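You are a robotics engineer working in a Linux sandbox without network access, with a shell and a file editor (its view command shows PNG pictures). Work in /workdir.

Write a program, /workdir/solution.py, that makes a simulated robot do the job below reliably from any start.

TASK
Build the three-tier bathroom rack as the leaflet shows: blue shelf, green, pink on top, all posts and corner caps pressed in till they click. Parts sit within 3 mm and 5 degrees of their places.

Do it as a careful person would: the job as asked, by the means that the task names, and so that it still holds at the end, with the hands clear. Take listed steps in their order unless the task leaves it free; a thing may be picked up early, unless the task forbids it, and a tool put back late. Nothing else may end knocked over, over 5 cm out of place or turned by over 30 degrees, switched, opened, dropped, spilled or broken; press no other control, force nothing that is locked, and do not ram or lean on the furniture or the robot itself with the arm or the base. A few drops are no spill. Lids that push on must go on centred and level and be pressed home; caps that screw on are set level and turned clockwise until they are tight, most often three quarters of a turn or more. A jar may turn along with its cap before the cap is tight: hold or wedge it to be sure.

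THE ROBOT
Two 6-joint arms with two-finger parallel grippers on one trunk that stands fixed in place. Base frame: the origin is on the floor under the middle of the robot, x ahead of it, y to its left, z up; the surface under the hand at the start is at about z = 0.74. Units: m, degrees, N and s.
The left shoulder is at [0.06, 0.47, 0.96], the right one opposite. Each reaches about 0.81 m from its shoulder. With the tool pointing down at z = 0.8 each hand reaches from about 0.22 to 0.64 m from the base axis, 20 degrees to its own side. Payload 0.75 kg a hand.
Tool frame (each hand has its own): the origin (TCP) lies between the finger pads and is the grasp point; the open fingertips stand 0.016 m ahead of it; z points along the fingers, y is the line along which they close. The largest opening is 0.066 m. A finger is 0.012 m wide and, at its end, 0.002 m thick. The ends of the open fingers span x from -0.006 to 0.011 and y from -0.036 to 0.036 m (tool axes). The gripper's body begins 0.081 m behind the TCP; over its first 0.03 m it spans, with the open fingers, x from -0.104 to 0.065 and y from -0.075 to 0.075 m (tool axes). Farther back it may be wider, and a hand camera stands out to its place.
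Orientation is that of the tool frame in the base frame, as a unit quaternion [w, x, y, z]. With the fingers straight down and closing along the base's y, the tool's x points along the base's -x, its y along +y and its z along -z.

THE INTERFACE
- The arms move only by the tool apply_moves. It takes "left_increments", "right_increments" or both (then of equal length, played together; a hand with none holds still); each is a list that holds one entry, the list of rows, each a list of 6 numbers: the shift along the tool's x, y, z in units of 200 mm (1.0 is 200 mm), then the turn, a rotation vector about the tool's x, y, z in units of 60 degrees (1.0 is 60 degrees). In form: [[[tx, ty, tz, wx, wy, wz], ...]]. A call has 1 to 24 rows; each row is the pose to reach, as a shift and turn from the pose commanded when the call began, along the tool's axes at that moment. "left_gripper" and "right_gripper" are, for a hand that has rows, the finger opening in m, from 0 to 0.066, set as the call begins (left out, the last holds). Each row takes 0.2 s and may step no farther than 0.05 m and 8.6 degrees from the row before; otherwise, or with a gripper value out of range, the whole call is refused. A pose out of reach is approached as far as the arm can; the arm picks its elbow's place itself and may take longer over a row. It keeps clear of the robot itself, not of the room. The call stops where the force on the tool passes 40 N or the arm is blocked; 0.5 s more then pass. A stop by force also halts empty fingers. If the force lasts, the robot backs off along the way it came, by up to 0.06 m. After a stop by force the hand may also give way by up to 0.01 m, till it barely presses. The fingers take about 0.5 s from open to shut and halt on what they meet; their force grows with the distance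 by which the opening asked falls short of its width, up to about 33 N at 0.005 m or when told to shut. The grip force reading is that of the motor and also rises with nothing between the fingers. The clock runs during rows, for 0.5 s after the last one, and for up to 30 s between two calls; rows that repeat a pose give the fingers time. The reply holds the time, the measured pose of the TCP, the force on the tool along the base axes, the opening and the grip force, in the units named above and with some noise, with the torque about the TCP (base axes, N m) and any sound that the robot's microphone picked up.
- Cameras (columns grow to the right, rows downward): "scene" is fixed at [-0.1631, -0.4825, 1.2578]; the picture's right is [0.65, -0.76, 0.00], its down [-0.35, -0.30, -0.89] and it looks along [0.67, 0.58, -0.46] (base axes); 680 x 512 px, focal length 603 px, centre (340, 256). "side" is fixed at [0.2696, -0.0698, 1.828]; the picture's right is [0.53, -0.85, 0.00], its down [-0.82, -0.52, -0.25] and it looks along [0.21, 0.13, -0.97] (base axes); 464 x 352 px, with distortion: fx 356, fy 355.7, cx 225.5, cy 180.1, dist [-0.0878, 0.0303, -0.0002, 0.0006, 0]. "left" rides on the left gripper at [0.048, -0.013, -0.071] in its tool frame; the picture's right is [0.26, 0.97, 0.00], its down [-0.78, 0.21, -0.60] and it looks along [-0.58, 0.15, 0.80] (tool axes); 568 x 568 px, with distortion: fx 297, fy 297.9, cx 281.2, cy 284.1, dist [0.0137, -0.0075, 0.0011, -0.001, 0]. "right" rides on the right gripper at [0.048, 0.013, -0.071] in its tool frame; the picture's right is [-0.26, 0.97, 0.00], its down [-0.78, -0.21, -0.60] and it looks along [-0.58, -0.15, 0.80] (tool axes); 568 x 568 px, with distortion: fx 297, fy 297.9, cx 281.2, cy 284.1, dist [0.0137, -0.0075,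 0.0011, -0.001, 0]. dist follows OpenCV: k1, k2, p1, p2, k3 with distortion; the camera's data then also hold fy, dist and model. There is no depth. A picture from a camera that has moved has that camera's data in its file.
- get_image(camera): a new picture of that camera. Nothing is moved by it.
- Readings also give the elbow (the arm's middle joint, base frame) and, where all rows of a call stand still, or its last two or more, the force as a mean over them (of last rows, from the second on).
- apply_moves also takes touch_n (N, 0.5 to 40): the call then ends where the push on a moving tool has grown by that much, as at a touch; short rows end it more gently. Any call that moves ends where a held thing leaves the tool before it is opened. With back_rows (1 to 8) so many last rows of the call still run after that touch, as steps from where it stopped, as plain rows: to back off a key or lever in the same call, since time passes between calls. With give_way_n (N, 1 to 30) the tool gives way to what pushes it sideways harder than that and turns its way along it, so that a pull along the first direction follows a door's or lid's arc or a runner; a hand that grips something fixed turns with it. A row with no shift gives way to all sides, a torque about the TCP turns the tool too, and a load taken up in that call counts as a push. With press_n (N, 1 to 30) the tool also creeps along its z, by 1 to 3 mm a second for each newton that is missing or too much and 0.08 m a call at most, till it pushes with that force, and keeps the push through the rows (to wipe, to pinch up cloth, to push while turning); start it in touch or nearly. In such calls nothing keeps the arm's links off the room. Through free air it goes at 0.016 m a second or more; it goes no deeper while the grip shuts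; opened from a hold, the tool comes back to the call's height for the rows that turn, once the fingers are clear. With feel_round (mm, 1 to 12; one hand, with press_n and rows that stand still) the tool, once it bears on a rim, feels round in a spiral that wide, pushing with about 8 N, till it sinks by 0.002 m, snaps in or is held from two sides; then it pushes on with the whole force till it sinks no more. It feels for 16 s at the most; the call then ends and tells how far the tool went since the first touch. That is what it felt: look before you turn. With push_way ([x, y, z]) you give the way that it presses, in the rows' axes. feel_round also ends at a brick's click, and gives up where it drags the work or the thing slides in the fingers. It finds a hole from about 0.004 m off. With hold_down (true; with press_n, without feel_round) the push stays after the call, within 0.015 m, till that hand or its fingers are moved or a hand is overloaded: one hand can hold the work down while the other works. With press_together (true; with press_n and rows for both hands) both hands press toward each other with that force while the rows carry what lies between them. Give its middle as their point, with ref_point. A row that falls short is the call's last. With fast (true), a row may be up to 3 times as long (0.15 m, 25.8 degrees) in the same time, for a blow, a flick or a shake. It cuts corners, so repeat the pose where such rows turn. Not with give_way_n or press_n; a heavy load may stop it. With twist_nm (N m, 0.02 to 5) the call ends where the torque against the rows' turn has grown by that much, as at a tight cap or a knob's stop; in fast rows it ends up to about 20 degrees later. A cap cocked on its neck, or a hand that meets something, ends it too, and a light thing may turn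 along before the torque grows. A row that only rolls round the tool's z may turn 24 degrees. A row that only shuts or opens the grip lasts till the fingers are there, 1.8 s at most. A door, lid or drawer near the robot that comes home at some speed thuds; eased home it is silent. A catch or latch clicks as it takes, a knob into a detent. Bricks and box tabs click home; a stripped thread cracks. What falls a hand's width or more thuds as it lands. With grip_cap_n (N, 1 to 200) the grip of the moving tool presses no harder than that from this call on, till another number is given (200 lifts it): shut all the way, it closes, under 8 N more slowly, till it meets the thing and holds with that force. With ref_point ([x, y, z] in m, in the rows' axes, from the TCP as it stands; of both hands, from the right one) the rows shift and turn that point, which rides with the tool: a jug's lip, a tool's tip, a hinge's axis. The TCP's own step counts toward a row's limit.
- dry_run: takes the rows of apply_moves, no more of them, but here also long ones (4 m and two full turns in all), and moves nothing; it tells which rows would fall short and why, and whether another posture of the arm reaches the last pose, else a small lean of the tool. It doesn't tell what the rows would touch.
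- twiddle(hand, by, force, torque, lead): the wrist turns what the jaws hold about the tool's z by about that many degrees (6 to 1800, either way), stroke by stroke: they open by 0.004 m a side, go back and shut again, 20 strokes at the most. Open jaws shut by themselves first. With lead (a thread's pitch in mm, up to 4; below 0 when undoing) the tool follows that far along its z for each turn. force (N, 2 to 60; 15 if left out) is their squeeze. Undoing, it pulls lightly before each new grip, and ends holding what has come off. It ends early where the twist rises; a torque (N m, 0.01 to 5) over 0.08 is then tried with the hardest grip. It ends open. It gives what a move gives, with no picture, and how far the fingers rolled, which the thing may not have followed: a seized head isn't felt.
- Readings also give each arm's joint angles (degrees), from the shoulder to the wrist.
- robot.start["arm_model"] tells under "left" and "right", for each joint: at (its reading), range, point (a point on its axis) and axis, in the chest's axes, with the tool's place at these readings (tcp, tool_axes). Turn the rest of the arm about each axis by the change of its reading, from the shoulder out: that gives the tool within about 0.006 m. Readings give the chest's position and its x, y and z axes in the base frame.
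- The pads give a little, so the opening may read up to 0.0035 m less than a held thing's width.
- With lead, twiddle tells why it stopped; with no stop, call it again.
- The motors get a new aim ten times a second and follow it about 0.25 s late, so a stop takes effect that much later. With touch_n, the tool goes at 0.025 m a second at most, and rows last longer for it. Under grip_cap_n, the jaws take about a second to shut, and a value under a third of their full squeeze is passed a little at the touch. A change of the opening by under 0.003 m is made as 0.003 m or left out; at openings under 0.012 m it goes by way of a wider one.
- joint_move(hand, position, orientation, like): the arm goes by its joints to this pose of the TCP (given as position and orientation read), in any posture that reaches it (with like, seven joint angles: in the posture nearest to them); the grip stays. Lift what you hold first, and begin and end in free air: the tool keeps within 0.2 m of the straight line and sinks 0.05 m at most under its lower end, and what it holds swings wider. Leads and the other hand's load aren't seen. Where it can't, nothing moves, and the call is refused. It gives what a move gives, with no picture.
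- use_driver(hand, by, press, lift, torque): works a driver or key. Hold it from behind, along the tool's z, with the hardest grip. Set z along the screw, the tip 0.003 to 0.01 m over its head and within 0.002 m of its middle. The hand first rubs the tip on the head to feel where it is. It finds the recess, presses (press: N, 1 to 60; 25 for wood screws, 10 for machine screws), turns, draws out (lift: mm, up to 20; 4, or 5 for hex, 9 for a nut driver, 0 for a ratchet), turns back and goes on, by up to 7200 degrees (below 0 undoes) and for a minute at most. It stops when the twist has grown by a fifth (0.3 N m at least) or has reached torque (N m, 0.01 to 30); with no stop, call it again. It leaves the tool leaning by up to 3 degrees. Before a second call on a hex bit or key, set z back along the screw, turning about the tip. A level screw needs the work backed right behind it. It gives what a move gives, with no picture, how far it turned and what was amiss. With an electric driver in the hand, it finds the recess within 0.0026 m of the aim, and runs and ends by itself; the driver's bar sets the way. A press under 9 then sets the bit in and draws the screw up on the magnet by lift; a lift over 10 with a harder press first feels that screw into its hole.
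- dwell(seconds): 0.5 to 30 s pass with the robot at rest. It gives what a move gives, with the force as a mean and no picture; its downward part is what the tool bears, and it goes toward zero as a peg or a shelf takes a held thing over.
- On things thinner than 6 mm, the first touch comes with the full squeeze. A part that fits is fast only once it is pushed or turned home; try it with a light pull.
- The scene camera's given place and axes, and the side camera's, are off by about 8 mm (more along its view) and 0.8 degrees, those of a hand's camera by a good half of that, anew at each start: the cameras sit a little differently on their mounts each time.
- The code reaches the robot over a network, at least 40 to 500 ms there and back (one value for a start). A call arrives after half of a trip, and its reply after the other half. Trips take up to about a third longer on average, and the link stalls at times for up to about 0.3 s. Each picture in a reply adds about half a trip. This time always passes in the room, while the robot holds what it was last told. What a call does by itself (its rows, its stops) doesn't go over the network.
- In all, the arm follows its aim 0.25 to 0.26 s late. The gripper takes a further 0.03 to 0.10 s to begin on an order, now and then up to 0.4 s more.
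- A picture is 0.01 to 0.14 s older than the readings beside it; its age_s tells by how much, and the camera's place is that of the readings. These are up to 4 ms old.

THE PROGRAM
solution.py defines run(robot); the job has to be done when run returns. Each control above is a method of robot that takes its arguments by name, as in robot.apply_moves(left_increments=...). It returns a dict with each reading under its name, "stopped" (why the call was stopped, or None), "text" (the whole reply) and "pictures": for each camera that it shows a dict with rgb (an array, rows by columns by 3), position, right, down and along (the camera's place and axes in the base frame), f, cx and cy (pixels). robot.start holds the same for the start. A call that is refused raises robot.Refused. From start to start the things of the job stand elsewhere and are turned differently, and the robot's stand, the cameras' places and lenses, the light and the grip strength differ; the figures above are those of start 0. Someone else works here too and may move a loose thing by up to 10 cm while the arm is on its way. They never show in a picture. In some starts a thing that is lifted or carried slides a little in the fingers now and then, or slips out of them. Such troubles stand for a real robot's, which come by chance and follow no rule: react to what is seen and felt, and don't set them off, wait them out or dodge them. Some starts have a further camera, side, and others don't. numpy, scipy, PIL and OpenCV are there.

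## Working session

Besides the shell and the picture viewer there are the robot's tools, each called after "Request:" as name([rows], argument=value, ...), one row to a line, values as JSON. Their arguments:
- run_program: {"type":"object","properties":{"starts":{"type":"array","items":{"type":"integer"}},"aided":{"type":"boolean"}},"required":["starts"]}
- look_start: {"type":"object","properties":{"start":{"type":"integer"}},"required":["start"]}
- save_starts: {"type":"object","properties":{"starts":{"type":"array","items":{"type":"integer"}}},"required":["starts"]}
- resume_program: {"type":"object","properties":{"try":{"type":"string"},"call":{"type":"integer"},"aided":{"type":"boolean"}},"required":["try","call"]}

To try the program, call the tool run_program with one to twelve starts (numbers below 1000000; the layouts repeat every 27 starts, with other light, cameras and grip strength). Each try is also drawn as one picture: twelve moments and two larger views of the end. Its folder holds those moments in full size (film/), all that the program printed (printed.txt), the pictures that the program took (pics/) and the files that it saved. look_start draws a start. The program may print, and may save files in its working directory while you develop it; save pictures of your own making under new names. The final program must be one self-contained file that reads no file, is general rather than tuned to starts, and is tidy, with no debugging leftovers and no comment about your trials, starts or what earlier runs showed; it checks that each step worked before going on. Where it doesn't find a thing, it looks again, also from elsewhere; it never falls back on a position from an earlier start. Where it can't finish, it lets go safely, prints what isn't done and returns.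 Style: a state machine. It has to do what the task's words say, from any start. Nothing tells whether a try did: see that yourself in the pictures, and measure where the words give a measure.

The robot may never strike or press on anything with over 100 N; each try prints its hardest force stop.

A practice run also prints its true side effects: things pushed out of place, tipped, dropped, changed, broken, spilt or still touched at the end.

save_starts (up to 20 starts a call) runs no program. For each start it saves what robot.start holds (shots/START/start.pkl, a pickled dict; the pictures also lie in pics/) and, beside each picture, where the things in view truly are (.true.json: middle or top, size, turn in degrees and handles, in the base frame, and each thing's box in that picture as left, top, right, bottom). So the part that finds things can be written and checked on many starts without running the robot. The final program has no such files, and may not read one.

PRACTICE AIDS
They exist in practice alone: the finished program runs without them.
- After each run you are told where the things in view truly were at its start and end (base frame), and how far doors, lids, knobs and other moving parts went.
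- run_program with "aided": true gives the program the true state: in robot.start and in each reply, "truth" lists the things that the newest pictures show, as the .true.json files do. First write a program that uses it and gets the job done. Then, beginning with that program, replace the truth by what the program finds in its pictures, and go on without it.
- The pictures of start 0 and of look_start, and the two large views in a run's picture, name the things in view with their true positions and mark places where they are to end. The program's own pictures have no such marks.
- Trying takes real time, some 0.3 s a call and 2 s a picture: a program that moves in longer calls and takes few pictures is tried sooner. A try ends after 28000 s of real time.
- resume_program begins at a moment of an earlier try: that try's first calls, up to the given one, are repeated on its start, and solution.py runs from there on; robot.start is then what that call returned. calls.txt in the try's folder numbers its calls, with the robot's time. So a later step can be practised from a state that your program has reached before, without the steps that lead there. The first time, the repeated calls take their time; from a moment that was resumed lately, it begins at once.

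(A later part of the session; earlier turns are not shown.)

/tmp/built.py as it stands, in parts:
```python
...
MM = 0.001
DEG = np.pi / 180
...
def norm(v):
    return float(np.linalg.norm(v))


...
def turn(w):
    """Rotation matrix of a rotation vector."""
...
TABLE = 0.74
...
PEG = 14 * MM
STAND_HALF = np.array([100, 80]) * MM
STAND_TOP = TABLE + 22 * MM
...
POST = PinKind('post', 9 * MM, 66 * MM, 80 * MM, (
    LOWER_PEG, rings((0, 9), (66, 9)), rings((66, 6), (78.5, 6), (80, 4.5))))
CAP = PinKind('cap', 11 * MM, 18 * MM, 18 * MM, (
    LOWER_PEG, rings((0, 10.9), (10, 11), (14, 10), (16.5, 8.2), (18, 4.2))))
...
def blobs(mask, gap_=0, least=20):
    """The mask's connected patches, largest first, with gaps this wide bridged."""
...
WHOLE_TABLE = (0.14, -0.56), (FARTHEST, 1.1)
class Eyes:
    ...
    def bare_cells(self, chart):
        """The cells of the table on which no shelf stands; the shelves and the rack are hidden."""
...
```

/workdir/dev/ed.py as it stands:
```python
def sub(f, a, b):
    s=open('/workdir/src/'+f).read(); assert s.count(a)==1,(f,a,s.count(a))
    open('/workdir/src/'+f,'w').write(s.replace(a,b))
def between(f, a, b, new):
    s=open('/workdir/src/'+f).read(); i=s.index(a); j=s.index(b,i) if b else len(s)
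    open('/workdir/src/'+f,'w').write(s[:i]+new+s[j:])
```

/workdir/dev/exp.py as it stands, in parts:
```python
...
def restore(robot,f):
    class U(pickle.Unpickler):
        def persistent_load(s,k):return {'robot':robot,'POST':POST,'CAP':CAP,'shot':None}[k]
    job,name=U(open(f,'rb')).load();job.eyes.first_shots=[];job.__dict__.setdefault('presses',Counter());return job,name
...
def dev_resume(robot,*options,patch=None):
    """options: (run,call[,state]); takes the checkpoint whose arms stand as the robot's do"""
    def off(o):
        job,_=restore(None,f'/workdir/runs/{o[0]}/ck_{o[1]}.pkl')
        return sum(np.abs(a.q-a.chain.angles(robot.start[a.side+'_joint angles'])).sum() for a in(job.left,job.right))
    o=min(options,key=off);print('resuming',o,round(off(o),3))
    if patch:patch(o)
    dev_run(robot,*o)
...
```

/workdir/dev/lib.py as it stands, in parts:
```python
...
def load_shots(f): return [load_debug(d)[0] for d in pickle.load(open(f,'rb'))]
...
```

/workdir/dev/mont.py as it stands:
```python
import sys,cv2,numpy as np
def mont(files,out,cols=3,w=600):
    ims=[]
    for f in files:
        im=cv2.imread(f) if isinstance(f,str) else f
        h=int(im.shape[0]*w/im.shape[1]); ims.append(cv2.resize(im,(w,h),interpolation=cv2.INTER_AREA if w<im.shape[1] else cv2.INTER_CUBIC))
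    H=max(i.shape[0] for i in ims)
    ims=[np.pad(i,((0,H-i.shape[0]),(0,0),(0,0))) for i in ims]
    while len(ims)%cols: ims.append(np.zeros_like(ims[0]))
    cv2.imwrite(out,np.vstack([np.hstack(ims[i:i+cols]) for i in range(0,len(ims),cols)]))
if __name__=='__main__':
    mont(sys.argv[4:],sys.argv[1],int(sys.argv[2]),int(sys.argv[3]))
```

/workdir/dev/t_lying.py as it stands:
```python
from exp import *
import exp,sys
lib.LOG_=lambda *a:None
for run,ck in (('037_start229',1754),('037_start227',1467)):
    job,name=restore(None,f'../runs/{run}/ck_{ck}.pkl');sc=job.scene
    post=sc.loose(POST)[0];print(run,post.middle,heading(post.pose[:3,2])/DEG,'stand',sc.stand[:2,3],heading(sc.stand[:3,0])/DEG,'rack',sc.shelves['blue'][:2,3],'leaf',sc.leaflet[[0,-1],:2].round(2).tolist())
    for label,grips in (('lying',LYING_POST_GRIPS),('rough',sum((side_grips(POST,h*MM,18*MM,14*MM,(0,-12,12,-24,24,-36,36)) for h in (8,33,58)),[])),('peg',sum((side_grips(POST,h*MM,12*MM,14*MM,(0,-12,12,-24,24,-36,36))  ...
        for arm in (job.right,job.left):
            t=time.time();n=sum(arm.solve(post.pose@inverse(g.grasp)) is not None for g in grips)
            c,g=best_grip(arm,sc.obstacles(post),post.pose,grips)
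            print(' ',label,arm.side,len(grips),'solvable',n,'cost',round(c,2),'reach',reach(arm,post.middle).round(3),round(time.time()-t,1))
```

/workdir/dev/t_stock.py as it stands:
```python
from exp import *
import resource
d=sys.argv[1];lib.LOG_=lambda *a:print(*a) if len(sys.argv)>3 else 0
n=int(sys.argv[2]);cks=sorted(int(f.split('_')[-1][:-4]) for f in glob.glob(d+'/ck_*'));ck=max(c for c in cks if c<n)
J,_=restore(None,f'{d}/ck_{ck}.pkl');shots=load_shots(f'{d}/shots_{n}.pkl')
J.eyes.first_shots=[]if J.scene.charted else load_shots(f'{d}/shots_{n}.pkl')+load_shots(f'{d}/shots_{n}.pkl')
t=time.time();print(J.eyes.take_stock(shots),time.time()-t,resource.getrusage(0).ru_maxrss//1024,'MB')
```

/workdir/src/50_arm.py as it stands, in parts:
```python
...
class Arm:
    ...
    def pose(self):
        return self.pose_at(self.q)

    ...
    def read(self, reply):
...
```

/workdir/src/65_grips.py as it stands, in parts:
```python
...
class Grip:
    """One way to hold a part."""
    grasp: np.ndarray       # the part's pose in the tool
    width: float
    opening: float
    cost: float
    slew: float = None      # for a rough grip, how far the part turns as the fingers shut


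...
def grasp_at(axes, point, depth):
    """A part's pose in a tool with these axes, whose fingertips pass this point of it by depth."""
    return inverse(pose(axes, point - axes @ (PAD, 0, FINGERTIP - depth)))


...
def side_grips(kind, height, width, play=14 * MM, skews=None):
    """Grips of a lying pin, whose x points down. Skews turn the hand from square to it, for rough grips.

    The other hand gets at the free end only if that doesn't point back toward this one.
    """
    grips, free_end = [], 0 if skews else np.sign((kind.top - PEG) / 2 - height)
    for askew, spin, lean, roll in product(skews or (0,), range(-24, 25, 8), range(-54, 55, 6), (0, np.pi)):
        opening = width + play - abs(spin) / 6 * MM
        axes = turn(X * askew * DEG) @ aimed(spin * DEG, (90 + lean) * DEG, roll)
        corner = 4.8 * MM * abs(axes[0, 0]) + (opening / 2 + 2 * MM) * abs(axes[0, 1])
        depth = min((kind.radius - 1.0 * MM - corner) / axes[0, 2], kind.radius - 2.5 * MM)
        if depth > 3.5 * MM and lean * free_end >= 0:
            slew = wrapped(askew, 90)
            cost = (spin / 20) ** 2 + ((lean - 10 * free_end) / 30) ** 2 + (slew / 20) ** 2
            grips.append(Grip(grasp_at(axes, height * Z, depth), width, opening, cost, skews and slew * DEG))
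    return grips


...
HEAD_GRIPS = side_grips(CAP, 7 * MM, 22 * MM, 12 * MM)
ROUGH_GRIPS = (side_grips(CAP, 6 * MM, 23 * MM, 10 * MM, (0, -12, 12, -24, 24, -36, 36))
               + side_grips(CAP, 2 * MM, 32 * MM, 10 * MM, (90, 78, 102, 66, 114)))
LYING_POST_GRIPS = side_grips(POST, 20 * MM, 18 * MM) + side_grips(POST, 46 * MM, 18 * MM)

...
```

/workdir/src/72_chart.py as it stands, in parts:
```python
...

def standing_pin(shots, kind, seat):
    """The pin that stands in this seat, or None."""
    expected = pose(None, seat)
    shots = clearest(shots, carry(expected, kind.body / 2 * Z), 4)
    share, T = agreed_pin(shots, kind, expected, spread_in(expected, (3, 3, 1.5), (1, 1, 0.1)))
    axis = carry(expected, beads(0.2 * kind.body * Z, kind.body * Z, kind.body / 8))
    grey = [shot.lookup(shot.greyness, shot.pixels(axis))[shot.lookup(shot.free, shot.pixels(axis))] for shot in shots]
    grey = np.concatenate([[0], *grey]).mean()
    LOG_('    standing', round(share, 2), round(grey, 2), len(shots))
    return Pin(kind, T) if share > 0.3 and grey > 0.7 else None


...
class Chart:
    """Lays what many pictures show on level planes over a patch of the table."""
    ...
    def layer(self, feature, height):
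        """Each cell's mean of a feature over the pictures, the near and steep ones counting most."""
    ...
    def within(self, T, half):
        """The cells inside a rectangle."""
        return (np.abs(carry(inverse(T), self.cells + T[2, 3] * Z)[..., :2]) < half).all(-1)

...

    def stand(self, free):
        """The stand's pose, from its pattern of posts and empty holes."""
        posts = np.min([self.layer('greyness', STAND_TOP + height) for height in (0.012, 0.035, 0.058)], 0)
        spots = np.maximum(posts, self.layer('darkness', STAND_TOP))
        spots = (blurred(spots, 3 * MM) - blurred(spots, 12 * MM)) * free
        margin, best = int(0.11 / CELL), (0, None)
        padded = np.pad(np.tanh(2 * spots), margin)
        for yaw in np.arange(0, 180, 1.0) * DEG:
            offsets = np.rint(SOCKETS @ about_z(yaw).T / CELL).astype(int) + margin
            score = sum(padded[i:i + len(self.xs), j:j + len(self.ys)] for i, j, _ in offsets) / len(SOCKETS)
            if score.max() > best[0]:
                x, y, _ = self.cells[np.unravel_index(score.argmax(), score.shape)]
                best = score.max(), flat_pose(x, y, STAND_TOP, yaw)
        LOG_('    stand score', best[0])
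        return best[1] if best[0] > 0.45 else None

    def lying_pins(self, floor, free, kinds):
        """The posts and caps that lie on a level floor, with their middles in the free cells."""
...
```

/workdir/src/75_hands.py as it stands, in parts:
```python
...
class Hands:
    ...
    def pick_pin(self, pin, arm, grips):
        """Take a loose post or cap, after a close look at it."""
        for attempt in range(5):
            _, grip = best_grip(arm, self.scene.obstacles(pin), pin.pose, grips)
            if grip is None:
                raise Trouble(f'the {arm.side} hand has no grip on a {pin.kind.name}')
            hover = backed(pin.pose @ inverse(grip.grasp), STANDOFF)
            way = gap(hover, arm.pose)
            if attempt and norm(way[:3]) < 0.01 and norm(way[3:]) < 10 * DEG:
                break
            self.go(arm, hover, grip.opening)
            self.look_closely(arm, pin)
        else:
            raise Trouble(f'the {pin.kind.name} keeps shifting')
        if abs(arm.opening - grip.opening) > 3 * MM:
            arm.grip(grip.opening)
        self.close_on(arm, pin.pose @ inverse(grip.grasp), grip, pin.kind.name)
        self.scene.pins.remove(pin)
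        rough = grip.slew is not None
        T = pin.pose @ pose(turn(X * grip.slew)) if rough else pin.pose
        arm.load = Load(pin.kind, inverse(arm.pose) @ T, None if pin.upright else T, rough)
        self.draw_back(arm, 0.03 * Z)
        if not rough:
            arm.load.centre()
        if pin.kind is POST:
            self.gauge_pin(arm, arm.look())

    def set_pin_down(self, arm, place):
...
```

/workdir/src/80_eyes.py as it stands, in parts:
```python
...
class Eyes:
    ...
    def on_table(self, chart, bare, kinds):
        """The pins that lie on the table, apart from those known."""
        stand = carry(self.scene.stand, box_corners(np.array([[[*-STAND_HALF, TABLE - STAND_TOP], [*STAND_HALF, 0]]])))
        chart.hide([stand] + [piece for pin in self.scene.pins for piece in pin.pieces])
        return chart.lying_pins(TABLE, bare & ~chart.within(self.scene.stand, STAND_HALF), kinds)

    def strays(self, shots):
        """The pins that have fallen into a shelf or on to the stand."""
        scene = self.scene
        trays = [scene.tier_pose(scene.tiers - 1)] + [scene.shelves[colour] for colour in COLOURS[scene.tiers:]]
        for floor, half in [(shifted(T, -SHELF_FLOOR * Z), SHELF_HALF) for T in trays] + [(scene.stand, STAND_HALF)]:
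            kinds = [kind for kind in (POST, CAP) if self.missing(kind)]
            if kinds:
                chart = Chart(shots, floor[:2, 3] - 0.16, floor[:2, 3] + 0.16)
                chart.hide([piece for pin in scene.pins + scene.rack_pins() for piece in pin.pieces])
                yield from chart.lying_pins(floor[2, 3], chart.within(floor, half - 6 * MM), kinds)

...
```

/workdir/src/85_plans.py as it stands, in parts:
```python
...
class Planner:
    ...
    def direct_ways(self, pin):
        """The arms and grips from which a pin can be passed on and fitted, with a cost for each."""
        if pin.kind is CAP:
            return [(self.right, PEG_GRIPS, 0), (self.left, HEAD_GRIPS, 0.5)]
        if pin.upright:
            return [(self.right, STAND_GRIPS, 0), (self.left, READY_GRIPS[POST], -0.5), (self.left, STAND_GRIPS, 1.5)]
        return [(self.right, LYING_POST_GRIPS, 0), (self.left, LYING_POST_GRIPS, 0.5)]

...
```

```bash
cd /workdir/dev; cp -r ../src /workdir/dev/src_036; python - <<'E'
from ed import *
sub('65_grips.py',"    slew: float = None      # for a rough grip, how far the part turns as the fingers shut","    slew: np.ndarray = None     # for a rough grip, how the part turns as the fingers shut")
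sub('65_grips.py',"    grasp: np.ndarray       # the part's pose in the tool","    grasp: np.ndarray           # the part's pose in the tool")
sub('65_grips.py',"grips, free_end = [], 0 if skews else np.sign((kind.top - PEG) / 2 - height)","grips, free_end = [], 0 if skews and kind is CAP else np.sign((kind.top - PEG) / 2 - height)")
sub('65_grips.py',"            grips.append(Grip(grasp_at(axes, height * Z, depth), width, opening, cost, skews and slew * DEG))",
"            slewed = pose(turn(X * slew * DEG), height * Z) @ pose(None, -height * Z)\n            grips.append(Grip(grasp_at(axes, height * Z, depth), width, opening, cost, skews and slewed))")
between('65_grips.py',"ROUGH_GRIPS = (","LYING_POST_GRIPS =","""ROUGH_GRIPS = {
    CAP: (side_grips(CAP, 6 * MM, 23 * MM, 10 * MM, (0, -12, 12, -24, 24, -36, 36))
          + side_grips(CAP, 2 * MM, 32 * MM, 10 * MM, (90, 78, 102, 66, 114))),
    POST: [grip for height, width in ((-10.5, 12), (10, 18), (33, 18), (56, 18), (76.5, 12))
           for grip in side_grips(POST, height * MM, width * MM, skews=(0, -12, 12, -24, 24))]}
""")
sub('75_hands.py',"T = pin.pose @ pose(turn(X * grip.slew)) if rough else pin.pose","T = pin.pose @ grip.slew if rough else pin.pose")
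sub('85_plans.py',"""        if pin.kind is POST:
            return self.direct_ways(pin)
        return [(arm, ROUGH_GRIPS, 0) for arm in (self.right, self.left)]""","""        if pin.upright:
            return self.direct_ways(pin)
        return [(arm, ROUGH_GRIPS[pin.kind], 0) for arm in (self.right, self.left)]""")
sub('72_chart.py',"""    def stand(self, free):
        \"\"\"The stand's pose, from its pattern of posts and empty holes.\"\"\"
        posts = np.min([self.layer('greyness', STAND_TOP + height) for height in (0.012, 0.035, 0.058)], 0)
        spots = np.maximum(posts, self.layer('darkness', STAND_TOP))
""","""    def columns(self, base):
        \"\"\"How much each cell looks like an upright post with its shoulder at this height.\"\"\"
        return np.min([self.layer('greyness', base + height) for height in (0.012, 0.035, 0.058)], 0)

    def stand(self, free):
        \"\"\"The stand's pose, from its pattern of posts and empty holes.\"\"\"
        spots = np.maximum(self.columns(STAND_TOP), self.layer('darkness', STAND_TOP))
""")
E
cat > t_up.py <<'E'
from exp import *
lib.LOG_=lambda *a:print(*a)
d='../runs/037_start228'
for n in sorted(int(f.split('_')[-1][:-4]) for f in glob.glob(d+'/shots_*'))[-16::3]:
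    cks=sorted(int(f.split('_')[-1][:-4]) for f in glob.glob(d+'/ck_*'));ck=max(c for c in cks if c<n)
    J,_=restore(None,f'{d}/ck_{ck}.pkl');shots=load_shots(f'{d}/shots_{n}.pkl');sc=J.scene
    if len(shots)<10:continue
    print(n,len(shots))
    for name,floor,low,high in(('stand',STAND_TOP,sc.stand[:2,3]-0.16,sc.stand[:2,3]+0.16),('table',TABLE,*WHOLE_TABLE)):
        chart=Chart(shots,low,high)
        if name=='stand':free=chart.within(sc.stand,STAND_HALF-0.003)
        else:free=J.eyes.bare_cells(chart)&~chart.within(sc.stand,STAND_HALF)
        col=chart.columns(floor+PEG)*free
        for spot in blobs(col>0.6,0,12)[:5]:
            p=chart.cells[spot].mean(0);print(' ',name,(p*1000).round(),spot.sum(),col[spot].max().round(2),end='')
            pin=standing_pin(chart.shots,POST,p+(floor+PEG)*Z)
E
python t_up.py
```

```text
887 18
  stand [483. -57.   0.] 116 0.99    standing 0.97 0.97 4
  table [388. 724.   0.] 2924 0.98    standing 0.0 0.0 3
  table [ 359. -416.    0.] 2525 0.98    standing 0.0 0.89 1
  table [ 525. -452.    0.] 872 0.98    standing 0.12 0.89 1
  table [839. 497.   0.] 454 0.94    standing 0.25 0.79 4
  table [ 254. -184.    0.] 314 0.99    standing 0.11 0.91 2
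1009 18
  stand [484. -55.   0.] 92 0.99    standing 0.97 0.97 4
  table [ 343. -448.    0.] 5843 0.99    standing 0.05 0.94 2
  table [550. 857.   0.] 2839 0.97    standing 0.01 0.89 3
  table [811.  30.   0.] 804 0.84    standing 0.22 0.87 3
  table [ 550. -451.    0.] 563 0.99    standing 0.29 0.68 4
  table [676. 356.   0.] 511 0.99    standing 0.12 0.97 4
1139 18
  stand [483. -55.   0.] 134 0.99    standing 0.97 0.97 4
  table [496. 835.   0.] 3800 0.97    standing 0.01 0.76 3
  table [ 355. -417.    0.] 1777 0.99    standing 0.0 0.89 1
  table [822. 491.   0.] 650 0.95    standing 0.25 0.97 4
  table [676. 355.   0.] 545 0.99    standing 0.31 0.97 4
  table [ 255. -248.    0.] 385 0.98    standing 0.04 0.96 3
1268 18
  stand [484. -56.   0.] 98 1.0    standing 0.93 0.97 4
  table [ 362. -423.    0.] 3009 0.99    standing 0.08 0.87 4
  table [256. 346.   0.] 471 0.98    standing 0.04 0.87 4
  table [595. 872.   0.] 225 0.94    standing 0.01 0.9 3
  table [741.  47.   0.] 225 0.91    standing 0.15 0.91 4
  table [258. 215.   0.] 202 0.97    standing 0.12 0.91 4
1389 18
  stand [485. -53.   0.] 102 1.0    standing 0.96 0.97 4
  table [ 366. -427.    0.] 3300 0.99    standing 0.04 0.96 3
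  table [695. 868.   0.] 1175 0.94    standing 0.03 0.95 4
  table [803.  33.   0.] 1032 0.95    standing 0.18 0.73 4
  table [ 530. -441.    0.] 689 0.99    standing 0.16 0.88 3
  table [336. 868.   0.] 323 0.96    standing 0.03 0.94 2
```

```bash
cd /workdir/dev; python - <<'E'
from ed import *
sub('72_chart.py',"def standing_pin(shots, kind, seat):","def standing_pin(shots, kind, seat, least_share=0.3):")
sub('72_chart.py',"if share > 0.3 and grey > 0.7 else None","if share > least_share and grey > 0.7 else None")
s=open('/workdir/src/72_chart.py').read().rstrip('\n')
s+='''

    def loose_pins(self, floor, free, kinds):
        """The pins that lie on a level floor, then the posts that have landed on their pegs."""
        yield from self.lying_pins(floor, free, kinds)
        if POST in kinds:
            for spot in blobs((self.columns(floor + PEG) > 0.6) & free, 0, 30):
                if spot.sum() < 250:
                    yield standing_pin(self.shots, POST, self.cells[spot].mean(0) + (floor + PEG) * Z, 0.6)


'''
open('/workdir/src/72_chart.py','w').write(s)
sub('80_eyes.py',"return chart.lying_pins(TABLE,","return chart.loose_pins(TABLE,")
sub('80_eyes.py',"yield from chart.lying_pins(floor[2, 3],","yield from chart.loose_pins(floor[2, 3],")
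sub('80_eyes.py','"""The pins that lie on the table, apart from those known."""','"""The pins on the table, apart from those known."""')
E
python t_stock.py ../runs/037_start228 1009 v | tail -8; python t_lying.py; tail -c 200 ../src/70_scene.py | cat -A | tail -4; cat ../runs/037_start228/calls.txt | sed -n '730,735p' | cut -c1-150;  grep -n -E '^== ' ../runs/037_start228/log.txt | tail -32 | head -12;  grep -n -E '^== ' ../runs/037_start229/log.txt | tail -32 | head -12
```

```text
    standing 0.29 0.95 4
    standing 0.13 0.85 4
    standing 0.2 0.94 2
    standing 0.3 0.87 3
    standing 0.11 0.53 4
    standing 0.15 0.87 4
    standing 0.97 0.97 4
True 8.570228576660156 310 MB
037_start229 [ 0.6  -0.03  0.75] 142.0642703551701 stand [ 0.44 -0.11] 121.0 rack [0.4  0.32] leaf [[0.67, -0.04], [0.67, 0.38]]
  lying right 96 solvable 0 cost inf reach 0.701 0.0
  lying left 96 solvable 0 cost inf reach 0.737 0.0
  rough right 1274 solvable 0 cost inf reach 0.701 0.0
  rough left 1274 solvable 13 cost 3.23 reach 0.737 0.0
  peg right 952 solvable 0 cost inf reach 0.701 0.0
  peg left 952 solvable 83 cost 2.52 reach 0.737 0.1
037_start227 [ 0.65 -0.01  0.75] 169.869121732526 stand [ 0.36 -0.08] 77.0 rack [0.43 0.26] leaf [[0.71, -0.14], [0.77, 0.29]]
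  lying right 96 solvable 0 cost inf reach 0.751 0.0
  lying left 96 solvable 0 cost inf reach 0.762 0.0
  rough right 1274 solvable 0 cost inf reach 0.751 0.0
  rough left 1274 solvable 0 cost inf reach 0.762 0.0
  peg right 952 solvable 5 cost inf reach 0.751 0.0
  peg left 952 solvable 10 cost inf reach 0.762 0.0
        clouds += [pin_cloud(pin.kind, pin.pose) for pin in self.pins + self.rack_pins() if pin not in without]$
        return self.fixtures() + clouds$
$
$
730 1552.9 s apply_moves
731 1553.0 s get_image
732 1557.1 s apply_moves
733 1557.2 s get_image
734 1573.7 s apply_moves
735 1573.8 s get_image
430:== fetch_pin #733 t 1557 tiers 2 seated 7 clicked 7 loose 4
432:== recover #733 t 1557 tiers 2 seated 7 clicked 7 loose 4
433:== survey #733 t 1557 tiers 2 seated 7 clicked 7 loose 4
501:== choose_site #850 t 1817 tiers 2 seated 7 clicked 7 loose 4
502:== decide #850 t 1817 tiers 2 seated 7 clicked 7 loose 4
503:== fetch_pin #850 t 1817 tiers 2 seated 7 clicked 7 loose 4
505:== recover #850 t 1817 tiers 2 seated 7 clicked 7 loose 4
506:== survey #850 t 1817 tiers 2 seated 7 clicked 7 loose 4
587:== choose_site #964 t 2051 tiers 2 seated 7 clicked 7 loose 4
588:== decide #964 t 2051 tiers 2 seated 7 clicked 7 loose 4
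589:== fetch_pin #964 t 2051 tiers 2 seated 7 clicked 7 loose 4
591:== recover #964 t 2051 tiers 2 seated 7 clicked 7 loose 4
656:== decide #1009 t 2231 tiers 2 seated 7 clicked 7 loose 4
657:== fetch_pin #1009 t 2231 tiers 2 seated 7 clicked 7 loose 4
659:== recover #1009 t 2231 tiers 2 seated 7 clicked 7 loose 4
660:== survey #1009 t 2231 tiers 2 seated 7 clicked 7 loose 4
728:== choose_site #1133 t 2554 tiers 2 seated 7 clicked 7 loose 4
729:== decide #1133 t 2554 tiers 2 seated 7 clicked 7 loose 4
730:== fetch_pin #1133 t 2554 tiers 2 seated 7 clicked 7 loose 4
732:== recover #1133 t 2554 tiers 2 seated 7 clicked 7 loose 4
733:== survey #1133 t 2554 tiers 2 seated 7 clicked 7 loose 4
805:== choose_site #1252 t 2828 tiers 2 seated 7 clicked 7 loose 4
806:== decide #1252 t 2828 tiers 2 seated 7 clicked 7 loose 4
807:== fetch_pin #1252 t 2828 tiers 2 seated 7 clicked 7 loose 4
```

```bash
cd /workdir/dev; cat > ../solution.py <<'E'
import sys;sys.path.insert(0,'/workdir/dev')
from exp import *
def run(robot): dev_resume(robot,('037_start228',733,'survey'),('037_start229',1009,'fetch_pin'))
E
```

```text
(no output)
```

Request:
resume_program(try="037_start228", call=733, aided=true)

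```text
start 228: the program ran to its end; ended at 2723 s after 547 calls; force stops 0; side effects: none; picture: runs/038_start228/film.png
truly, at the start (base frame, m): blue shelf middle [0.42, 0.302, 0.761], turned 74.0 degrees; green shelf middle [0.361, 0.581, 0.757], turned -84.0 degrees; pink shelf middle [0.596, 0.658, 0.757], turned 20.0 degrees; rack post middle [0.506, 0.067, 0.795], turned 87.0 degrees; rack post middle [0.503, 0.015, 0.795], turned 87.0 degrees; rack post middle [0.5, -0.037, 0.795], turned 87.0 degrees; rack post middle [0.497, -0.089, 0.795], turned 87.0 degrees; rack post middle [0.448, 0.07, 0.795], turned 87.0 degrees; rack post middle [0.445, 0.018, 0.795], turned 87.0 degrees; rack post middle [0.442, -0.033, 0.795], turned 87.0 degrees; rack post middle [0.439, -0.085, 0.795], turned 87.0 degrees; corner cap middle [0.577, 0.361, 0.751], turned -126.0 degrees; corner cap middle [0.567, 0.27, 0.751], turned 127.0 degrees; corner cap middle [0.62, -0.068, 0.751], turned 5.0 degrees; corner cap middle [0.307, -0.051, 0.751], turned 104.0 degrees; post stand middle [0.443, -0.007, 0.751], turned -93.0 degrees
truly, at the end (base frame, m): blue shelf middle [0.426, 0.3, 0.761], turned 73.0 degrees; green shelf middle [0.426, 0.3, 0.865], turned -108.0 degrees; pink shelf middle [0.426, 0.301, 0.965], turned 72.0 degrees; rack post middle [0.454, 0.193, 0.915], turned 114.0 degrees; rack post middle [0.398, 0.408, 0.915], turned 63.0 degrees; rack post middle [0.511, 0.372, 0.915], turned 60.0 degrees; rack post middle [0.454, 0.193, 0.815], turned -60.0 degrees; rack post middle [0.398, 0.408, 0.815], turned 114.0 degrees; rack post middle [0.51, 0.372, 0.815], turned 46.0 degrees; rack post middle [0.341, 0.228, 0.915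], turned -73.0 degrees; rack post middle [0.341, 0.228, 0.815], turned -164.0 degrees; corner cap middle [0.511, 0.372, 0.984], turned 88.0 degrees; corner cap middle [0.341, 0.229, 0.984], turned -14.0 degrees; corner cap middle [0.454, 0.193, 0.984], turned 179.0 degrees; corner cap middle [0.398, 0.408, 0.984], turned -63.0 degrees; short divider middle [0.485, -0.445, 0.783], turned -90.0 degrees
resuming ('037_start228', 733, 'survey') 0.024
[879 1845s] pass_pin: the cap has slid in the left hand
[923 1941s] pass_pin: the cap has slid in the left hand
[969 2040s] pass_pin: the cap has slid in the left hand
[1017 2156s] pass_pin: the cap has slid in the left hand
[1067 2283s] pass_pin: no way to pass the part from hand to hand
[1280 2723s] The rack is built.
[1280 2723s] end: setbacks 0 detours 2 cpu 81 MB 320
```

```bash
cd /workdir; grep -n -E '^== |^!!|take|pick|shut on|handover|slid\?|rest' runs/038_start228/log.txt | cut -c1-230 | sed -n '18,75p'
```

```text
58:== decide #803 t 1706 tiers 2 seated 8 clicked 7 loose 4
59:== press_pin #803 t 1706 tiers 2 seated 8 clicked 7 loose 4
66:== decide #812 t 1717 tiers 2 seated 8 clicked 8 loose 4
67:== check_tier #812 t 1717 tiers 2 seated 8 clicked 8 loose 4
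68:== add_shelf #812 t 1717 tiers 2 seated 8 clicked 8 loose 4
70:  shut on shelf 2.2 of 3.5 [ 0.35 -0.92  1.21]
71:  slid? 1.01 0.66 [ 0.04 -0.06  0.12 -0.16  0.06  0.01]
74:  slid? 0.98 0.58 [ 0.03 -0.    0.03 -0.04 -0.01 -0.01]
79:  slid? 0.91 0.6 [ 0.03 -0.02  0.01  0.02  0.05  0.02]
82:== decide #837 t 1754 tiers 3 seated 8 clicked 8 loose 4
83:== fetch_pin #837 t 1754 tiers 3 seated 8 clicked 8 loose 4
84:  [12 #840] pick r cap share 0.91 hits 114 moved(tool) [ 0.31  0.2  -2.43] [ 0.    0.98 -0.03] in tool [12.49  3.25 61.91]
85:  shut on cap 10.5 of 12.0 [0.99 0.22 1.38]
86:== decide #844 t 1771 tiers 3 seated 8 clicked 8 loose 3
87:== pass_pin #844 t 1771 tiers 3 seated 8 clicked 8 loose 3
88:  handover [53.07 43.09 50.54 55.79 45.23 92.97] [0.39 0.14 1.04] [ -41.21   -5.36  102.73   -7.7    49.94 -114.14]
89:  slid? 0.99 0.97 [ 0.26 -0.23 -0.61 -0.91 -0.32 -0.18]
90:  [13 #849] take l cap share 0.97 hits 76 moved(tool) [-0.85  0.59  0.63] [0.78 0.21 0.  ] in tool [ 1.55  0.57 77.42]
91:  shut on cap 20.0 of 22.0 [-1.37  0.11  0.03]
92:== pass_pin #855 t 1795 tiers 3 seated 8 clicked 8 loose 3
93:== seat_pin #855 t 1795 tiers 3 seated 8 clicked 8 loose 3
94:  slid? 1.14 0.98 [-0.06 -0.02 -0.79 -3.84 -1.16  0.07]
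103:== decide #865 t 1809 tiers 3 seated 9 clicked 9 loose 3
104:== fetch_pin #865 t 1809 tiers 3 seated 9 clicked 9 loose 3
105:  [16 #868] pick l cap share 0.98 hits 112 moved(tool) [ 0.21  0.41 -1.26] [-0.    0.78  0.05] in tool [ 8.61  2.1  58.83]
106:  shut on cap 20.0 of 22.0 [-0.49  0.    0.79]
107:== decide #873 t 1823 tiers 3 seated 9 clicked 9 loose 2
108:== pass_pin #873 t 1823 tiers 3 seated 9 clicked 9 loose 2
109:  handover [-52.69  55.68  37.05 -57.04  43.87 -97.48] [ 0.42 -0.17  0.99] [ 32.43   2.21 101.73  17.93  53.69 130.1 ]
110:  slid? 1.49 0.94 [ -0.06   0.84  -0.94 -16.15   0.3   -3.65]
111:  [17 #879] take r cap share 0.94 hits 75 moved(tool) [-1.28 -0.96  2.36] [ -3.47 -17.11   0.27] in tool [ 7.02  2.07 72.66]
112:!! pass_pin: the cap has slid in the left hand
113:== recover #879 t 1845 tiers 3 seated 9 clicked 9 loose 2
114:== survey #880 t 1847 tiers 3 seated 9 clicked 9 loose 2
135:== choose_site #919 t 1926 tiers 3 seated 9 clicked 9 loose 2
136:== decide #919 t 1926 tiers 3 seated 9 clicked 9 loose 2
137:== pass_pin #919 t 1926 tiers 3 seated 9 clicked 9 loose 2
138:  handover [-33.42  19.83  80.41 -42.06  92.95 -80.1 ] [0.34 0.13 1.03] [ 66.74  38.7   40.43  -5.09  69.11 121.76]
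139:  slid? 5.86 0.77 [  1.82  -0.52  -5.4   11.42 -12.89  -4.21]
140:  [18 #923] take r cap share 0.77 hits 75 moved(tool) [-0.5  -0.07 -3.06] [-17.01   3.26   0.28] in tool [ 5.66  7.75 58.12]
141:!! pass_pin: the cap has slid in the left hand
142:== recover #923 t 1941 tiers 3 seated 9 clicked 9 loose 2
143:== survey #924 t 1942 tiers 3 seated 9 clicked 9 loose 2
171:== choose_site #964 t 2021 tiers 3 seated 9 clicked 9 loose 2
172:== decide #964 t 2021 tiers 3 seated 9 clicked 9 loose 2
173:== pass_pin #964 t 2021 tiers 3 seated 9 clicked 9 loose 2
174:  handover [ -33.67   34.79   77.39 -105.79   48.3   -16.26] [0.52 0.01 1.05] [  53.06   35.12   46.56  -24.81   61.42 -138.16]
175:  slid? 1.93 0.71 [  3.58   2.79  -3.92 -11.44   2.93  -9.06]
176:  [19 #969] take r cap share 0.71 hits 67 moved(tool) [ 0.47 -0.38  2.71] [-11.97  -4.32   0.52] in tool [12.43  1.17 71.  ]
177:!! pass_pin: the cap has slid in the left hand
178:== recover #969 t 2040 tiers 3 seated 9 clicked 9 loose 2
179:== survey #970 t 2042 tiers 3 seated 9 clicked 9 loose 2
201:== choose_site #1012 t 2134 tiers 3 seated 9 clicked 9 loose 2
202:== decide #1012 t 2134 tiers 3 seated 9 clicked 9 loose 2
203:== pass_pin #1012 t 2134 tiers 3 seated 9 clicked 9 loose 2
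204:  handover [-41.32  21.57  79.44 -50.42  35.47 -65.  ] [0.47 0.01 1.06] [  54.46   20.33   71.84  -19.11   43.81 -122.64]
205:  slid? 1.46 0.84 [ 0.65  2.03 -1.91 -5.67  2.12 -4.76]
206:  [20 #1017] take r cap share 0.84 hits 73 moved(tool) [-2.62 -0.61  5.59] [-10.07  -3.75   1.09] in tool [ 5.84 -1.65 77.12]
```

```bash
cd /workdir; grep -n -E '^== |^!!|take|pick|shut on|handover|slid\?|rest' runs/038_start228/log.txt | cut -c1-200 | sed -n '76,112p'; cd runs/038_start228; python ../../dev/mont.py /workdir/v/m.jpg 3 520 d016_pick.jpg d017_take.jpg d018_take.jpg d019_take.jpg d020_take.jpg; awk '$2>=868 && $2<=882' moves.txt | cut -c1-170
```

```text
207:!! pass_pin: the cap has slid in the left hand
208:== recover #1017 t 2156 tiers 3 seated 9 clicked 9 loose 2
209:== survey #1018 t 2157 tiers 3 seated 9 clicked 9 loose 2
236:== choose_site #1067 t 2283 tiers 3 seated 9 clicked 9 loose 2
237:== decide #1067 t 2283 tiers 3 seated 9 clicked 9 loose 2
238:== pass_pin #1067 t 2283 tiers 3 seated 9 clicked 9 loose 2
239:!! pass_pin: no way to pass the part from hand to hand
240:== recover #1067 t 2283 tiers 3 seated 9 clicked 9 loose 2
241:   rest [(np.float64(0.9), array([0.33, 0.78])), (np.float64(0.9), array([0.33, 0.78]))]
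242:== survey #1080 t 2317 tiers 3 seated 9 clicked 9 loose 3
271:== choose_site #1118 t 2392 tiers 3 seated 9 clicked 9 loose 3
272:== decide #1118 t 2392 tiers 3 seated 9 clicked 9 loose 3
273:== fetch_pin #1118 t 2392 tiers 3 seated 9 clicked 9 loose 3
274:  [21 #1120] pick l cap share 0.90 hits 105 moved(tool) [ 0.36 -0.06 -1.6 ] [ 0.03  0.47 -0.3 ] in tool [ 9.07  5.63 53.98]
275:  [22 #1122] pick l cap share 0.91 hits 102 moved(tool) [ 0.07 -0.07 -0.28] [-0.01  0.83  0.11] in tool [ 8.19  1.88 59.97]
276:  shut on cap 20.0 of 22.0 [-0.09 -0.51  0.88]
277:== decide #1129 t 2413 tiers 3 seated 9 clicked 9 loose 2
278:== pass_pin #1129 t 2413 tiers 3 seated 9 clicked 9 loose 2
279:  handover [ -51.87   21.84   80.66  -56.69   33.71 -110.8 ] [ 0.37 -0.06  1.06] [ 40.07  17.47  68.47  26.93  81.57 119.5 ]
280:  slid? 1.01 0.96 [-0.   -0.01 -0.04  0.28  0.05 -0.01]
281:  [23 #1136] take r cap share 0.96 hits 88 moved(tool) [ 0.09 -0.79 -1.78] [-0.53  1.81  0.  ] in tool [ 6.87 -0.71 69.86]
282:  shut on cap 10.7 of 12.0 [-0.01  0.33  0.9 ]
283:== pass_pin #1143 t 2450 tiers 3 seated 9 clicked 9 loose 2
284:  handover [ 55.76  51.22  75.62 152.87 100.89 -36.8 ] [0.34 0.06 1.09] [ -49.34    2.78   82.51  -16.24   66.49 -160.6 ]
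285:  slid? 1.0 0.9 [-0.02 -0.11 -0.18 -0.37 -0.03 -0.02]
286:  [24 #1149] take l cap share 0.90 hits 76 moved(tool) [0.17 0.38 0.71] [-1.02  0.68  0.02] in tool [ 7.24  2.88 66.51]
287:  shut on cap 20.0 of 22.0 [ 0.38  0.16 -0.66]
288:== pass_pin #1156 t 2479 tiers 3 seated 9 clicked 9 loose 2
289:== seat_pin #1156 t 2479 tiers 3 seated 9 clicked 9 loose 2
290:  slid? 1.18 0.96 [ 0.1  -0.06 -0.76  3.39 -0.1  -0.03]
298:== decide #1169 t 2504 tiers 3 seated 10 clicked 9 loose 2
299:== press_pin #1169 t 2504 tiers 3 seated 10 clicked 9 loose 2
307:== decide #1178 t 2514 tiers 3 seated 10 clicked 10 loose 2
308:== fetch_pin #1178 t 2514 tiers 3 seated 10 clicked 10 loose 2
309:  [28 #1182] pick r cap share 0.94 hits 117 moved(tool) [-0.06 -0.21 -2.45] [-0.05  1.17  0.47] in tool [14.09  0.26 64.02]
310:  shut on cap 10.5 of 12.0 [0.21 0.78 0.64]
311:== decide #1187 t 2535 tiers 3 seated 10 clicked 10 loose 1
   # 869 l t 1818.0 rows 5 p [541.9 476.5 763.5] F [2.6, 0.4, 1.8] w 0.035 0.1  
   # 870 l t 1819.0 rows 2 p [541.5 476.5 762.4] F [3.7, -0.8, 3.0] w 0.035 0.1  
   # 871 l t 1820.1 rows 2 p [540.9 476.6 760.1] F [2.4, 0.3, 3.6] w 0.035 0.1  
   # 872 l t 1821.6 rows 3 p [541.4 476.6 759.1] F [3.3, 0.3, 6.8] w 0.02 29.8 {'left_gripper': 0.0} 
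   # 873 l t 1823.2 rows 5 p [539.4 477.9 785.4] F [-2.3, 0.8, -5.5] w 0.02 29.1  
   # 874 r t 1829.8 rows 24 p [ 330.  -417.5 1114.5] F [8.0, 1.6, 3.8] w 0.0225 0.0  
   # 875 l t 1835.5 rows 24 p [ 573.4  166.  1032.6] F [-13.8, 6.2, -3.9] w 0.02 29.2  
   # 876 l t 1840.8 rows 23 p [ 403.6 -175.1  970. ] F [-1.4, 2.9, 2.1] w 0.02 28.9  
   # 877 r t 1843.7 rows 11 p [ 391.1 -220.6 1031.8] F [-0.4, -1.6, 4.6] w 0.0275 0.1 {'right_gripper': 0.028} 
   # 878 l t 1844.9 rows 3 p [ 404.5 -174.5  966.8] F [-5.4, 6.7, 1.0] w 0.02 29.6 {'left_gripper': 0.0} 
   # 880 l t 1846.6 rows 3 p [ 404.6 -174.5  966.5] F [-5.8, 7.2, 2.3] w 0.02 29.3 {'left_gripper': 0.0} 
   # 881 l t 1851.5 rows 21 p [ 402.3  272.8 1185.2] F [7.2, -5.9, 5.7] w 0.02 29.1  
```

View /workdir/v/m.jpg

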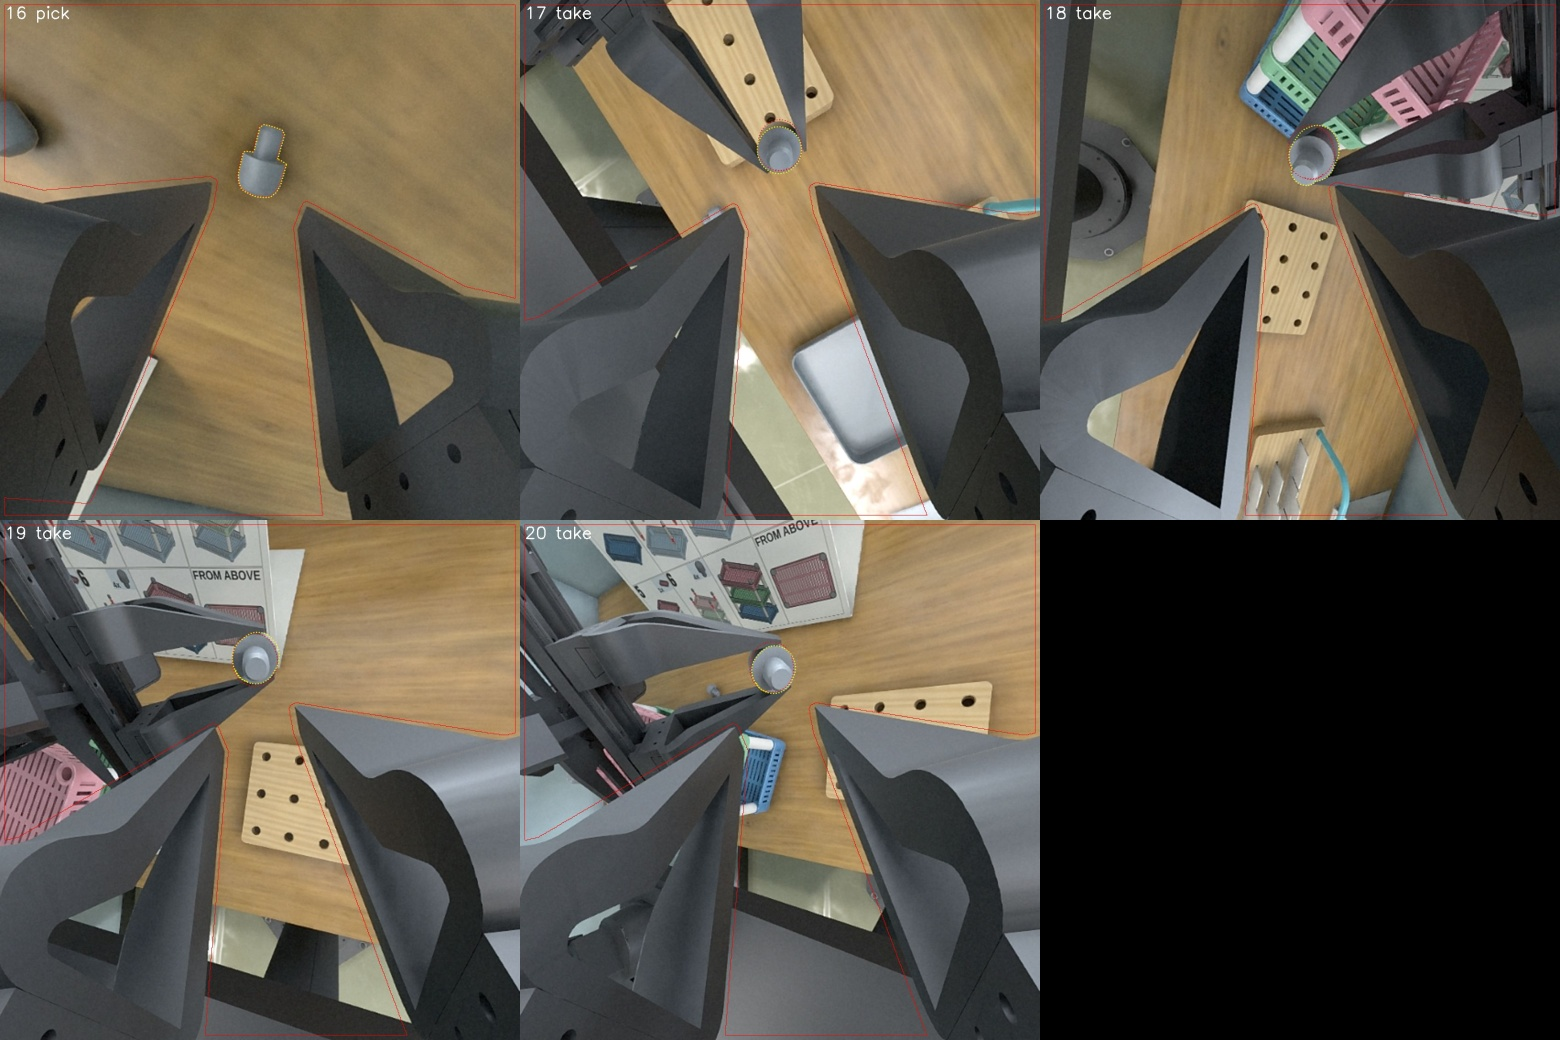

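```bash
cd /workdir; sed -n '/^def silhouette/,/^def blobs/p' src/30_vision.py | head -175; sed -n '/^def load_debug/,/^def /p' dev/lib.py
```

```text
def silhouette(shot, T, pieces, spacing=2.0):
    """Points on the outline of convex pieces, with the normals pointing in."""
    hulls = []
    for piece in pieces:
        uv = shot.project(carry(T, piece))
        order = cv2.convexHull(uv.astype(np.float32), returnPoints=False)[:, 0]
        sides = np.roll(uv[order], -1, 0) - uv[order]
        hulls.append((piece[order], uv[order], np.linalg.norm(sides, axis=1), unit(sides[:, ::-1] * [-1, 1])))
    points, normals = [], []
    for n, (corners, _, lengths, inward) in enumerate(hulls):
        ends = np.cumsum(lengths)
        marks = np.arange(0, ends[-1], spacing)
        k = np.searchsorted(ends, marks, 'right')
        t = (1 - (ends[k] - marks) / lengths[k])[:, None]
        P = corners[k] * (1 - t) + np.roll(corners, -1, 0)[k] * t
        outside = shot.project(carry(T, P)) - 1.5 * inward[k]
        bare = np.ones(len(P), bool)
        for _, uv, _, other in hulls[:n] + hulls[n + 1:]:
            bare &= (outside @ other.T - (uv * other).sum(1)).min(1) < -0.5
        points.append(P[bare])
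        normals.append(inward[k][bare])
    return np.vstack(points), np.vstack(normals)


def pin_marks(kind):
    """Measures the outline of a post or cap."""

    def measure(shot, T, reach):
        if T[2, 3] < 0.02:
            return None
        points, normals = silhouette(shot, T, kind.pieces)
        P = carry(T, points)
        uv = shot.project(P)
        seen = (P[:, 2] > 0.02) & shot.lookup(shot.free, uv)
        if seen.sum() < 10:
            return None
        points, normals, uv = points[seen], normals[seen], uv[seen]
        steps = np.arange(-reach - 3, reach + 3.01, 0.5)
        values = profiles(shot.rgb, uv, normals, steps)
        grey = profiles(shot.greyness, uv, normals, steps)
        slopes = np.linalg.norm(values[:, 6:-4] - values[:, 4:-6], axis=2)
        inner, outer = grey[:, 10:], grey[:, :-10]
        merit = np.sqrt(slopes) * inner * (1 - 0.6 * outer)
        offset, strength = best_peaks(slopes, merit, steps[5:-5], reach)
        return Marks(points, uv + normals * offset[:, None], normals, ramp(strength, 0.8, 2.6))

    return measure


def hull_marks(points, blob):
    """Lays the convex hull of a model's points round a blob of pixels."""
    normals = np.array([level(a)[:2] for a in np.arange(40) * np.pi / 20])
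    rim = cv2.convexHull(cv2.findNonZero(blob.astype(np.uint8)))[:, 0].astype(float)
    targets = rim[(rim @ normals.T).argmax(0)] + 0.5 * normals

    def measure(shot, T, reach):
        uv = shot.project(carry(T, points))
        outmost = (uv @ normals.T).argmax(0)
        cut_off = ~shot.lookup(shot.free, uv[outmost]) | ~shot.lookup(shot.free, targets + 4 * normals)
        too_small = ((targets - uv[outmost]) * normals).sum(1) > 0
        return Marks(points[outmost], targets, normals, 1.0 * (too_small | ~cut_off))

    return measure


def blobs(mask, gap_=0, least=20):
def load_debug(f):
    d=f if isinstance(f,dict) else pickle.load(open(f,'rb'));s=Shot.__new__(Shot)
    s.rgb=np.float32(d['rgb']);s.eye=d['eye'];s.tool=d['tool'];s.focal=d['focal'];s.centre=d['centre'];s.dist=d['dist'];s.opening=d['opening']
    s.free=np.unpackbits(d['free'])[:s.rgb.shape[0]*s.rgb.shape[1]].reshape(s.rgb.shape[:2])>0
    class A:calibrated=True;mount=inverse(d['tool'])@d['eye'];side=d['side']
    s.arm=A;return s,d
```

```bash
cd /workdir/dev; cat > t_take.py <<'E'
import glob,re,numpy as np
rows=[]
for f in sorted(glob.glob('../runs/03*/log.txt')+glob.glob('../runs/02[5-9]*/log.txt')):
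    L=open(f).read().split('\n')
    for i,l in enumerate(L):
        m=re.match(r'\s+\[(\d+) #\d+\] (take|gauge) (.) (cap|post) share (\S+) hits (\d+) moved\(tool\) \[(.*?)\] \[(.*?)\]',l)
        if m and 'slid?' in L[i-1]:
            ratio=float(L[i-1].split()[1]);mv=np.array(m[7].split(),float);rot=np.array(m[8].split(),float)
            rows.append((f.split('/')[2],int(m[1]),m[2],m[3],m[4],float(m[5]),ratio,np.linalg.norm(mv),np.linalg.norm(rot[:2])))
for key in sorted({r[2:5] for r in rows}):
    R=[r for r in rows if r[2:5]==key];a=np.array([r[5:] for r in R])
    print(key,len(R),'share',np.percentile(a[:,0],[0,10,50]).round(2),'ratio>1.15',(a[:,1]>1.15).sum(),'tilt',np.percentile(a[:,3],[50,90,100]).round(1))
    if key[2]=='cap':
        for r in R:
            if r[8]>6:print('    ',r[0],r[1],np.round(r[5:],2))
E
python t_take.py; sed -n '/^def fit/,/^def /p;/^def best_peaks/,/^def /p' ../src/30_vision.py
```

```text
('gauge', 'l', 'cap') 60 share [0.57 0.71 0.91] ratio>1.15 4 tilt [0.9 2.5 3.4]
('gauge', 'l', 'post') 134 share [0.75 0.84 0.91] ratio>1.15 2 tilt [0.5 3.  4.3]
('gauge', 'r', 'post') 126 share [0.65 0.85 0.91] ratio>1.15 1 tilt [0.7 1.4 2.2]
('take', 'l', 'cap') 57 share [0.82 0.91 0.96] ratio>1.15 2 tilt [ 1.   2.2 14.9]
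     028_start15 65 [1.   1.15 0.86 7.48]
     032_start110 65 [ 0.93  1.8   7.17 14.91]
     032_start30 79 [0.92 1.19 1.9  7.06]
('take', 'l', 'post') 114 share [0.56 0.67 0.83] ratio>1.15 4 tilt [0.6 3.2 4.9]
('take', 'r', 'cap') 11 share [0.7  0.71 0.82] ratio>1.15 4 tilt [ 1.7 17.3 17.5]
     038_start228 17 [ 0.94  1.49  2.85 17.46]
     038_start228 18 [ 0.77  5.86  3.1  17.32]
     038_start228 19 [ 0.71  1.93  2.78 12.73]
     038_start228 20 [ 0.84  1.46  6.2  10.75]
('take', 'r', 'post') 2 share [0.45 0.5  0.68] ratio>1.15 1 tilt [1.9 2.7 2.8]
def fit(shots, measure, start, prior, reaches, expected=None):
    """Move a model till it lies on the pictures' edges.

    measure(shot, model pose in the camera, reach) gives the marks; prior says
    how firmly the model is held to the expected pose.
    """
    T, expected = start, start if expected is None else expected
    for reach in reaches:
        found = [(shot, measure(shot, inverse(shot.eye) @ T, reach)) for shot in shots]
        found = [(shot, marks) for shot, marks in found if marks is not None]
        if not found:
            return Fit(T, prior, 0, 0)
        for _ in range(3):
            H, pull, hits = np.zeros((6, 6)), prior @ gap(expected, T), 0
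            for shot, marks in found:
                P = carry(inverse(shot.eye) @ T, marks.points)
                error = ((marks.targets - shot.project(P)) * marks.normals).sum(1)
                across = marks.normals * shot.focal / P[:, 2:]
                slope = np.c_[across, -(across * P[:, :2]).sum(1) / P[:, 2]] @ shot.eye[:3, :3].T
                rows = np.c_[slope, np.cross(marks.points @ T[:3, :3].T, slope)]
                weights = marks.weights / (1 + (4 * error / reach) ** 2)
                H += (rows * weights[:, None]).T @ rows
                pull += rows.T @ (weights * error)
                hits += marks.weights[np.abs(error) < 0.4 * reach].sum()
            T = nudged(T, np.linalg.solve(H + prior, pull))
    return Fit(T, H, hits, sum(len(marks.points) for _, marks in found))


def profiles(image, uv, normals, steps):
def best_peaks(slopes, merit, steps, reach):
    """For each profile, where its best rise lies and how good it is."""
    peak = (slopes[:, 1:-1] >= slopes[:, 2:]) & (slopes[:, 1:-1] > slopes[:, :-2])
    merit = np.where(peak, np.maximum(merit[:, 1:-1], 0), 0)
    rows, best = np.arange(len(slopes)), (merit * np.exp(-0.5 * (steps[1:-1] / reach) ** 2)).argmax(1)
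    a, b, c = (slopes[rows, best + k] for k in range(3))
    fine = 0.25 * np.clip((a - c) / np.minimum(a - 2 * b + c, -1e-6), -1, 1)
    return steps[best + 1] + fine, merit[rows, best]


def shelf_marks(colour):
```

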